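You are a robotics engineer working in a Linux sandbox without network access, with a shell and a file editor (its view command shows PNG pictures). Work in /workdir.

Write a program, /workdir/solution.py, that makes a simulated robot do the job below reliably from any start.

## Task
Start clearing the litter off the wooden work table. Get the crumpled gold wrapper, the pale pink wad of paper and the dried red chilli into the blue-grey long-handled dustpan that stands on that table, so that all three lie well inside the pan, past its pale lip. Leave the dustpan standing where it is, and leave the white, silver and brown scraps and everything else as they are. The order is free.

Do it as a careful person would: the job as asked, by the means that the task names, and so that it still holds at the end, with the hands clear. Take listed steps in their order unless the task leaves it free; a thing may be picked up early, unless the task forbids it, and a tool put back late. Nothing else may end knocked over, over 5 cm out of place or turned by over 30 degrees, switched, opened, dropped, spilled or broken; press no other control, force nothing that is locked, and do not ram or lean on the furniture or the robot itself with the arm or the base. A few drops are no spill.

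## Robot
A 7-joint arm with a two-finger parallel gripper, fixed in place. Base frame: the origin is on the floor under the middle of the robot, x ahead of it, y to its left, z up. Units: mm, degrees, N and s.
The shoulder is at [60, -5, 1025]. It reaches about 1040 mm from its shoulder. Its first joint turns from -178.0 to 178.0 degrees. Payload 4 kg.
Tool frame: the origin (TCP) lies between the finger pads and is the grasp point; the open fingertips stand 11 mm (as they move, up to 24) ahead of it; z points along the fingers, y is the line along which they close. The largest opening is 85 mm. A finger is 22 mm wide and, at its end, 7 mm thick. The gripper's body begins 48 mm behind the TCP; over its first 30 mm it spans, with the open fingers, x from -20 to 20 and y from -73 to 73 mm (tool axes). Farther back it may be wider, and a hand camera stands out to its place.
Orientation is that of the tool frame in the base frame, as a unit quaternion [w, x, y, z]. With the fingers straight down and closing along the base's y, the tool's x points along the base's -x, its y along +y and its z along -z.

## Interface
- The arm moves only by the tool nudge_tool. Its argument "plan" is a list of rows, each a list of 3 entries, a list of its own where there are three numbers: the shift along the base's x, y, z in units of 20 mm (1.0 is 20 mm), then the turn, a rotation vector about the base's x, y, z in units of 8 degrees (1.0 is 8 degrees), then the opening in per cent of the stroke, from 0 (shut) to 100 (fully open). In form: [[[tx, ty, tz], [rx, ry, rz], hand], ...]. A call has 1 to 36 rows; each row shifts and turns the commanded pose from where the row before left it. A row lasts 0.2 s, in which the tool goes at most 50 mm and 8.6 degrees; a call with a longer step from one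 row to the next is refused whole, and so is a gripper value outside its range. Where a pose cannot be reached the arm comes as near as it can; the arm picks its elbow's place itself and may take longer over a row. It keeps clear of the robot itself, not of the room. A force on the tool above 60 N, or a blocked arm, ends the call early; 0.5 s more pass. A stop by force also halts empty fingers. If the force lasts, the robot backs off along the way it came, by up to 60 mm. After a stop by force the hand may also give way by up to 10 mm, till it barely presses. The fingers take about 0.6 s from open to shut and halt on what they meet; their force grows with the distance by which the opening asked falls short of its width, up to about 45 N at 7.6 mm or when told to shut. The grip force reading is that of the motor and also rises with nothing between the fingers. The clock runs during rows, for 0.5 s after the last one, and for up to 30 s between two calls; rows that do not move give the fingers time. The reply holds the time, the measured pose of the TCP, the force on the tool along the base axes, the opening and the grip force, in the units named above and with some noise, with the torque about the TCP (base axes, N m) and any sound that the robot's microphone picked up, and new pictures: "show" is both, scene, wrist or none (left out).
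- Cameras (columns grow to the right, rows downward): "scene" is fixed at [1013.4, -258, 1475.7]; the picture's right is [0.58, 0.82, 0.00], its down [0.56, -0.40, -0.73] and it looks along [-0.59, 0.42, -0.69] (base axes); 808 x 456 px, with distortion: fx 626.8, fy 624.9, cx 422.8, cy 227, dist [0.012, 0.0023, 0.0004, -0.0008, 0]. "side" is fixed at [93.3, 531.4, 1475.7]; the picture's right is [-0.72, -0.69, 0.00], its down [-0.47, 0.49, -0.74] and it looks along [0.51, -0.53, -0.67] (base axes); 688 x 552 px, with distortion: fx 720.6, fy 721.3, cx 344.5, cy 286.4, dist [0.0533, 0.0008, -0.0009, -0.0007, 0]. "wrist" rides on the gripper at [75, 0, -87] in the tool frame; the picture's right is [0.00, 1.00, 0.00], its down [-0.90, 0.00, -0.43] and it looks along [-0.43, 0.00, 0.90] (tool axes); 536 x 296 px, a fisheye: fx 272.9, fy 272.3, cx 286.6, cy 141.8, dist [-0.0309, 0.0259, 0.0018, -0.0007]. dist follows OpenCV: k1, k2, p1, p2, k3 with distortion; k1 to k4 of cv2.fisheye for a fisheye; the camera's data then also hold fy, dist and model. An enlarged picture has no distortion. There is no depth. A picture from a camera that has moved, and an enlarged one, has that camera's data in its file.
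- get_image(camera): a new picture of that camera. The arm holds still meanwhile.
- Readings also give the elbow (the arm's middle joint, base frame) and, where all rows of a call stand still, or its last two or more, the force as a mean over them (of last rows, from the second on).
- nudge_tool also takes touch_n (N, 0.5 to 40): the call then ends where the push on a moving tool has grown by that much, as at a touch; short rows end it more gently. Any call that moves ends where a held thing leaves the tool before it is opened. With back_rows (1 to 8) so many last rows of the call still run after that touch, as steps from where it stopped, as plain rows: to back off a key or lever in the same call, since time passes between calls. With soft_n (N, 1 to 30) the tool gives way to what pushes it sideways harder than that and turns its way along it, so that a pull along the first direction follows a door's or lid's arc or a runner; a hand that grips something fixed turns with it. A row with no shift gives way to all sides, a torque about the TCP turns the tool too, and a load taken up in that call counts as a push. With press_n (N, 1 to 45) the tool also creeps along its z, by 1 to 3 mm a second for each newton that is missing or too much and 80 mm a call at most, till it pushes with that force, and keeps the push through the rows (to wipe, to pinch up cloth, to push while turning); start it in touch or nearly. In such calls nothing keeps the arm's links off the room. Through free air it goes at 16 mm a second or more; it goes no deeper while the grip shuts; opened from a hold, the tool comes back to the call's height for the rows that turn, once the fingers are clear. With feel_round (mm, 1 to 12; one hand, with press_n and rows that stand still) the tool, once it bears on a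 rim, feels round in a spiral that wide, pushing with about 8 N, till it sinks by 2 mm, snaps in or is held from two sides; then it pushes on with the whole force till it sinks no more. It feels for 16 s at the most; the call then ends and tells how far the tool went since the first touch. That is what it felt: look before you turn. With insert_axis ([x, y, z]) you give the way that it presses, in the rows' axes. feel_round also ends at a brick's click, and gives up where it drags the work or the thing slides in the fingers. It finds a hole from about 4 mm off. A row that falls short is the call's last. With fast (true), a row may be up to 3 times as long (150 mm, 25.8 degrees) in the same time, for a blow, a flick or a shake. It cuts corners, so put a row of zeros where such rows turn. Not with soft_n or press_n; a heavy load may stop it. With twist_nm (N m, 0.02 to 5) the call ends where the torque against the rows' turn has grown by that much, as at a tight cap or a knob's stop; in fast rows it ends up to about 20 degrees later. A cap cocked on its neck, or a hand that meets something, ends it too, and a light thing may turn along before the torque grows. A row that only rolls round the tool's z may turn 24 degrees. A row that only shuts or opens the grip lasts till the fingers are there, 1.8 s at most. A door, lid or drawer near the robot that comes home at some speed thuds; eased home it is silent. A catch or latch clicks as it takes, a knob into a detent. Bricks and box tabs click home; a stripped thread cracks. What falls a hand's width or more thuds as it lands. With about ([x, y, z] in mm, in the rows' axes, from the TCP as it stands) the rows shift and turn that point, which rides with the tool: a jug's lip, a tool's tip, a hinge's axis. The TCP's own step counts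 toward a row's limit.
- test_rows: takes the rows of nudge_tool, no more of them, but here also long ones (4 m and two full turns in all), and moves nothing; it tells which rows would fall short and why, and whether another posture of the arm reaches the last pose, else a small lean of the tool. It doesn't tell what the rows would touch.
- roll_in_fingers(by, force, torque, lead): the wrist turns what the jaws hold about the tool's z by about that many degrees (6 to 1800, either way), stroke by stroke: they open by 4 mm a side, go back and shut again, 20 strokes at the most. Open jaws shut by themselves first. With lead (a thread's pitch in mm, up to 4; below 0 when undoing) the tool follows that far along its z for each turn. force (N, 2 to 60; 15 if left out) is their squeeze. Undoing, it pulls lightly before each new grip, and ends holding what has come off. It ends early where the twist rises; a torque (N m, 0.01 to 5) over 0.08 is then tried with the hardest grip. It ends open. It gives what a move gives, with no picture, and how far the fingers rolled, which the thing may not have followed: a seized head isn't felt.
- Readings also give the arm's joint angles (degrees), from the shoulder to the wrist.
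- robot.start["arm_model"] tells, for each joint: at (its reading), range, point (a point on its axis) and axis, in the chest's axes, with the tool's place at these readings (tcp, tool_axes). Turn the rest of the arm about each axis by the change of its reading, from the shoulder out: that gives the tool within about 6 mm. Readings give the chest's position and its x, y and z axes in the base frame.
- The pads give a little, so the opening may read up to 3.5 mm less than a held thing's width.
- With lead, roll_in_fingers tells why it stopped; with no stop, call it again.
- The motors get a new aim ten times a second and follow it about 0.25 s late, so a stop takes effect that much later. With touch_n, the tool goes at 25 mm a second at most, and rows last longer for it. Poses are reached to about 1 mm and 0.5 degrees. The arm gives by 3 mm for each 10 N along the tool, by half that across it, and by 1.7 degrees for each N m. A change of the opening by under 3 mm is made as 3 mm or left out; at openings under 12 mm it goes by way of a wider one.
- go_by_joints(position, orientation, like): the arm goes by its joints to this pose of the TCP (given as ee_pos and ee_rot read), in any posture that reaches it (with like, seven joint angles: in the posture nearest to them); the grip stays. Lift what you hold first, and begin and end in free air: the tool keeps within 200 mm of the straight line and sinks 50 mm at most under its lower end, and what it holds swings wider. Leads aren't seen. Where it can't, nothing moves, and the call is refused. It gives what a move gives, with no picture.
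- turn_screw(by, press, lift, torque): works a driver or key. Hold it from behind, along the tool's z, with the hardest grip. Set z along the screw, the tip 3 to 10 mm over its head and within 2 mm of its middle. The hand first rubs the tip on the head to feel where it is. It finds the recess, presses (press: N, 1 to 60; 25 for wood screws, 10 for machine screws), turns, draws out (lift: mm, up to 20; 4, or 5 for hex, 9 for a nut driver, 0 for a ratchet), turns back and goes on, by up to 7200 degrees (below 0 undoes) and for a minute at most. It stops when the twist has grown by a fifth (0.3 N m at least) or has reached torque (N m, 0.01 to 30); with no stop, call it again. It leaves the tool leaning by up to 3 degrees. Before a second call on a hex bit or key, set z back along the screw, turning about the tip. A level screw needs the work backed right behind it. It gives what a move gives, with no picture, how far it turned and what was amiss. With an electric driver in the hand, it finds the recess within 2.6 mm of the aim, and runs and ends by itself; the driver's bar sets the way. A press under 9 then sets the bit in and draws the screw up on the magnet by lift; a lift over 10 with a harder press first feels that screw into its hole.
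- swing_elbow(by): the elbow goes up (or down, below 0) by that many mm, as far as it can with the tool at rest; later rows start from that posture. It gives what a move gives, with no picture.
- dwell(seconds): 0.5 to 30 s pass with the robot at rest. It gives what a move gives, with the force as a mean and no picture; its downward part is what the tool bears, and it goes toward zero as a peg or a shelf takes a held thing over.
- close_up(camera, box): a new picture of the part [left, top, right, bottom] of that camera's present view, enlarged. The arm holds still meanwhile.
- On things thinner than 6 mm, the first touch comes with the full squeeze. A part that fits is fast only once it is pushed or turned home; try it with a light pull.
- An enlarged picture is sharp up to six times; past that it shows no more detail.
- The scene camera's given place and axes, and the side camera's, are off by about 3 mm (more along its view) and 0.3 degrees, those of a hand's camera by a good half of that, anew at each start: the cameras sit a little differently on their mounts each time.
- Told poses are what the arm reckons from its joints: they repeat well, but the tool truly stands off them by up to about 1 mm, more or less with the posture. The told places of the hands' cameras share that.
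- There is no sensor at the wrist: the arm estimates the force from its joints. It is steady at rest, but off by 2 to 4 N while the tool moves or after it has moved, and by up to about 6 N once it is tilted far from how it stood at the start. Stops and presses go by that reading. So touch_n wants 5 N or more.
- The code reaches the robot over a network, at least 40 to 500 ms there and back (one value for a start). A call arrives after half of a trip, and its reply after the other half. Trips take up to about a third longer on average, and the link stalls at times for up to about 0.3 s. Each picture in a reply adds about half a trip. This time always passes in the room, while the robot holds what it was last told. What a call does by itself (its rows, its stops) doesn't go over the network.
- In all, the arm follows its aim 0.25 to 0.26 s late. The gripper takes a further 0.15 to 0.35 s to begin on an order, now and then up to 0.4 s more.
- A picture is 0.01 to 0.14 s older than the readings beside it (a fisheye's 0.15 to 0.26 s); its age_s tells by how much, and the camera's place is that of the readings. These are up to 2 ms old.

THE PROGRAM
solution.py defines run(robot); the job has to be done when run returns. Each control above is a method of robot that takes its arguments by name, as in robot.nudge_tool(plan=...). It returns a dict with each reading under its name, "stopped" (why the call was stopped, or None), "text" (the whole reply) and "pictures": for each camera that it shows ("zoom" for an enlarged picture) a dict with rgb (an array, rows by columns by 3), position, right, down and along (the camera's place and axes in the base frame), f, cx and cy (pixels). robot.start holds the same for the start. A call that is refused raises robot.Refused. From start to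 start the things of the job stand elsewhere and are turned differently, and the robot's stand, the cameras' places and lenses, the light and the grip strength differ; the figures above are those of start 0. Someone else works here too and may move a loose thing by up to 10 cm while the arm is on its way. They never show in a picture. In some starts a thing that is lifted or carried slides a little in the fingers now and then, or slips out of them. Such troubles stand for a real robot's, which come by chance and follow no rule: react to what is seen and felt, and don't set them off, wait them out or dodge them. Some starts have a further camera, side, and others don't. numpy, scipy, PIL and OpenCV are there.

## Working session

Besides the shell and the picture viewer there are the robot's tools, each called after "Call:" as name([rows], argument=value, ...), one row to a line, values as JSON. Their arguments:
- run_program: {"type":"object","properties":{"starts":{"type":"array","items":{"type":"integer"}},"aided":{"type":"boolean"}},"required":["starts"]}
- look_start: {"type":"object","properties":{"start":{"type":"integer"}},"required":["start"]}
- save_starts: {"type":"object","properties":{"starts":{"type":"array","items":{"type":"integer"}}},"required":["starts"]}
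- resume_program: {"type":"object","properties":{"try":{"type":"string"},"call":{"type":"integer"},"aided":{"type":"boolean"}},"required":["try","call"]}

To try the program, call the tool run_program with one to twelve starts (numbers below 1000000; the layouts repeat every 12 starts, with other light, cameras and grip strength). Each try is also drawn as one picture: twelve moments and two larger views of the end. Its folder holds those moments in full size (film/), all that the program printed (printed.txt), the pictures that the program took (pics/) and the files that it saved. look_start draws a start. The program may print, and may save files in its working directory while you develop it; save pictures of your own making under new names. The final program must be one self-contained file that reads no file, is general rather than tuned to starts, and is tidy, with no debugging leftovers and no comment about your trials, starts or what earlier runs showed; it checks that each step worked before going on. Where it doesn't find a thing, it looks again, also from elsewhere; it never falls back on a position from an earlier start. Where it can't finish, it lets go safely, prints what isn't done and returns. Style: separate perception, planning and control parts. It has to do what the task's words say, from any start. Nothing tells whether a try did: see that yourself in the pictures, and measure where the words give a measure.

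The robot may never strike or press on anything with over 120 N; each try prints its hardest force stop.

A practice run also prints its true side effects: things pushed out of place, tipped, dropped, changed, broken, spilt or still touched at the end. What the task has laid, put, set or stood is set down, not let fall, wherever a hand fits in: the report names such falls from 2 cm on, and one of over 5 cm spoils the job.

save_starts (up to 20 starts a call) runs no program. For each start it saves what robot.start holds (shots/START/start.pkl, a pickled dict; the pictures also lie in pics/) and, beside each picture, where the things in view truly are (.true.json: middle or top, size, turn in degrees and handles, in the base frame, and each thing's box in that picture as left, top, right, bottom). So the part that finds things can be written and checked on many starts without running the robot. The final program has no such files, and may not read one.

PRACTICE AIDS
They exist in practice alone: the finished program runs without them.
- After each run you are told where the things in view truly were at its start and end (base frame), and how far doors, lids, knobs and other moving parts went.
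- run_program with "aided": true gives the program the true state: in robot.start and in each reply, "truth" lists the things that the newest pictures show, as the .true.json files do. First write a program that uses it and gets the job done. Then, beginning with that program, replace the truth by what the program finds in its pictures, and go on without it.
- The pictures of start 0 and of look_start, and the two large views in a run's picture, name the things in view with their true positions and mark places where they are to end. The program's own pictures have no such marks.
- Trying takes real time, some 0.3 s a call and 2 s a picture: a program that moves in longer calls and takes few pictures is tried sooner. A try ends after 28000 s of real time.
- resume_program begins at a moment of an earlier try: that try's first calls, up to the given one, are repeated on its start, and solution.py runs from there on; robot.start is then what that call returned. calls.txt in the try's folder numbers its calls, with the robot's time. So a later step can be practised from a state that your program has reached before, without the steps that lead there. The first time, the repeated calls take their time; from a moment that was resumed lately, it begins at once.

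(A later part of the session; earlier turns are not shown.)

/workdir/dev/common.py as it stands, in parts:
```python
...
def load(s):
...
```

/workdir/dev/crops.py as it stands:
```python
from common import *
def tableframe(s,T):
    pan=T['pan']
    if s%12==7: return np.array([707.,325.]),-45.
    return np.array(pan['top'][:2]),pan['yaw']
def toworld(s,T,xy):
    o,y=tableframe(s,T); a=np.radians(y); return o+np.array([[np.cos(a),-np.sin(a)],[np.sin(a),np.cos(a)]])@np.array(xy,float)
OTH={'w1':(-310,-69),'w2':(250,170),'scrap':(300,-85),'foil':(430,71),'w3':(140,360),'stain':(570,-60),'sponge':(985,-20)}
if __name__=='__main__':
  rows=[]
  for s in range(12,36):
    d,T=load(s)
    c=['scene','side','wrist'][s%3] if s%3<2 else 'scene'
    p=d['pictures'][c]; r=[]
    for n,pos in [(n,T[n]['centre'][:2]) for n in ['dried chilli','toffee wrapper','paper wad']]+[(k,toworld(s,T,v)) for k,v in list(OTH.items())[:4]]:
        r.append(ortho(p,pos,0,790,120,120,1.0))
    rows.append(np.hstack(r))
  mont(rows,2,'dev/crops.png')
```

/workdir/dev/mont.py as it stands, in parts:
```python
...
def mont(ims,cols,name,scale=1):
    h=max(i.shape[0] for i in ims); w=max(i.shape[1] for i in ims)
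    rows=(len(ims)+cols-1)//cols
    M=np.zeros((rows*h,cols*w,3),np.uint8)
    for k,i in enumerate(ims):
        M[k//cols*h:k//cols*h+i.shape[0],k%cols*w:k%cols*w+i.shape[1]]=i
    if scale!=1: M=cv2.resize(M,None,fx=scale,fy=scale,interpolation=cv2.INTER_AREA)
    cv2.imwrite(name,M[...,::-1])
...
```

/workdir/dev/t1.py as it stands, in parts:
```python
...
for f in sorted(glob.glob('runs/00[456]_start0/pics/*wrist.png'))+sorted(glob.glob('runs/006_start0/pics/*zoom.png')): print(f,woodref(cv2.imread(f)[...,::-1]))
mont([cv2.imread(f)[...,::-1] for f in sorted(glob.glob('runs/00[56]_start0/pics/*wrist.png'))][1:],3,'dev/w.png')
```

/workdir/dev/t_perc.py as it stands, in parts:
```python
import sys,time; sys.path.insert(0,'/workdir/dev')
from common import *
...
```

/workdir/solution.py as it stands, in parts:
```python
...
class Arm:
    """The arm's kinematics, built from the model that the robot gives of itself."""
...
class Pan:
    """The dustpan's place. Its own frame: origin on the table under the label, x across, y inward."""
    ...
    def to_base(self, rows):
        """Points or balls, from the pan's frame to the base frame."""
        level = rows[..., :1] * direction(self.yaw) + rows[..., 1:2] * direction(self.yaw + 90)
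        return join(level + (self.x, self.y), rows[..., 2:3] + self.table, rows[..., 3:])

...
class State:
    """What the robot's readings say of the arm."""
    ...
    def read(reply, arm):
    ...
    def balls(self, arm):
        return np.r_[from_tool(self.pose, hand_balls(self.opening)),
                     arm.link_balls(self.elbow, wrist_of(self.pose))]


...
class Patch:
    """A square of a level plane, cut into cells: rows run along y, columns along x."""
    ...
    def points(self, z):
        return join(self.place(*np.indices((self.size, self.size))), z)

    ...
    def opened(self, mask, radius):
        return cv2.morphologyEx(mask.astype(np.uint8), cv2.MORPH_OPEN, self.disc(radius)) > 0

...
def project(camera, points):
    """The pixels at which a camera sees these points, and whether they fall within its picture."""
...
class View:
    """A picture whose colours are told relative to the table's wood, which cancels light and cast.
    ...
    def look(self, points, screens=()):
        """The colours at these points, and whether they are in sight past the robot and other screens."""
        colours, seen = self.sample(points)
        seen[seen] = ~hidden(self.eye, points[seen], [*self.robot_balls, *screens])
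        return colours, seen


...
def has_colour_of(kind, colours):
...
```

```bash
cd /workdir; cat > dev/t2.py <<'E'
import sys; sys.path.insert(0,'/workdir/dev')
from crops import *
import solution as S
np.set_printoptions(precision=2,suppress=True,linewidth=200)
out={'wad':[],'scrap':[]}; ims=[]
for s in range(60):
    d,T=load(s); arm=S.Arm(d); st=S.State.read(d,arm); tp=S.Pan(*T['pan']['top'][:2],780,T['pan']['yaw'])
    for c in ['scene','side','wrist']:
        v=S.View(d['pictures'][c],st.balls(arm))
        for n,pos in [('wad',T['paper wad']['centre'][:2]),('scrap',toworld(s,T,OTH['scrap']))]:
            a=S.Patch(*pos,40,2); col,seen=v.look(a.points(793 if n=='wad' else 781))
            m=a.opened((col[...,1]>0.2)&seen&(col[...,2]>-1.2),3)
            if m.sum()>80 and seen.mean()>0.9: out[n].append([*np.median(col[m],0),np.percentile(col[m][:,2],80),np.subtract(*np.percentile(col[m][:,2],[80,40])),(np.median(col[m],0)[:2]@[1,.7])])
        for (ss,cc,k,xy) in [(42,'wrist',S.WAD,(296,-96)),(46,'wrist',S.WAD,(-347,152)),(9,'wrist',S.WAD,(-229,159)),(45,'scene',S.WRAPPER,None),(45,'side',S.WRAPPER,None),(56,'scene',S.WRAPPER,None),(2,'scene',S.WRAPPER,(-423,81)),(52,'side',S.CHILLI,None),(44,'scene',S.WAD,None),(2,'wrist',S.WAD,None),(14,'scene',S.WAD,None),(51,'wrist',S.WRAPPER,None)]:
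            if (ss,cc)==(s,c):
                pos=tp.to_base(np.array([*xy,0.]))[:2] if xy else T[{S.CHILLI:'dried chilli',S.WRAPPER:'toffee wrapper',S.WAD:'paper wad'}[k]]['centre'][:2]
                a=S.Patch(*pos,80,1); P=a.points(780+k.height/2); col,seen=v.look(P); q=project(v.camera,P).astype(np.float32)
                im=cv2.remap(v.camera['rgb'],q[...,0],q[...,1],cv2.INTER_CUBIC); im=np.clip(im*1.5,0,255).astype(np.uint8); m=im.copy(); m[S.has_colour_of(k,col)]=(0,255,0); m[~seen]=(0,0,255); cv2.putText(im,f'{s}{c}',(2,14),0,0.5,(255,255,0)); ims.append(np.hstack([im,m]))
for n,v in out.items(): print(n,len(v)); print(np.percentile(v,[0,2,10,50,90,98,100],axis=0).T)
mont(ims,4,'dev/w.png')
E
python3 dev/t2.py
```

```text
wad 137
[[-0.26 -0.21 -0.12 -0.11 -0.1  -0.09 -0.09]
 [ 0.33  0.34  0.35  0.38  0.4   0.43  0.5 ]
 [-0.51 -0.18  0.07  0.16  0.24  0.32  0.33]
 [ 0.14  0.17  0.23  0.33  0.41  0.47  0.52]
 [ 0.02  0.07  0.17  0.25  0.33  0.56  0.79]
 [ 0.04  0.09  0.14  0.15  0.16  0.17  0.17]]
scrap 109
[[-0.24 -0.23 -0.22 -0.19 -0.14 -0.12 -0.02]
 [ 0.25  0.27  0.28  0.34  0.39  0.41  0.43]
 [ 0.72  0.74  0.81  0.93  1.05  1.1   1.11]
 [ 0.72  0.75  0.82  0.95  1.07  1.11  1.14]
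 [ 0.    0.    0.    0.01  0.06  0.09  0.55]
 [-0.01 -0.    0.02  0.05  0.08  0.1   0.17]]
```

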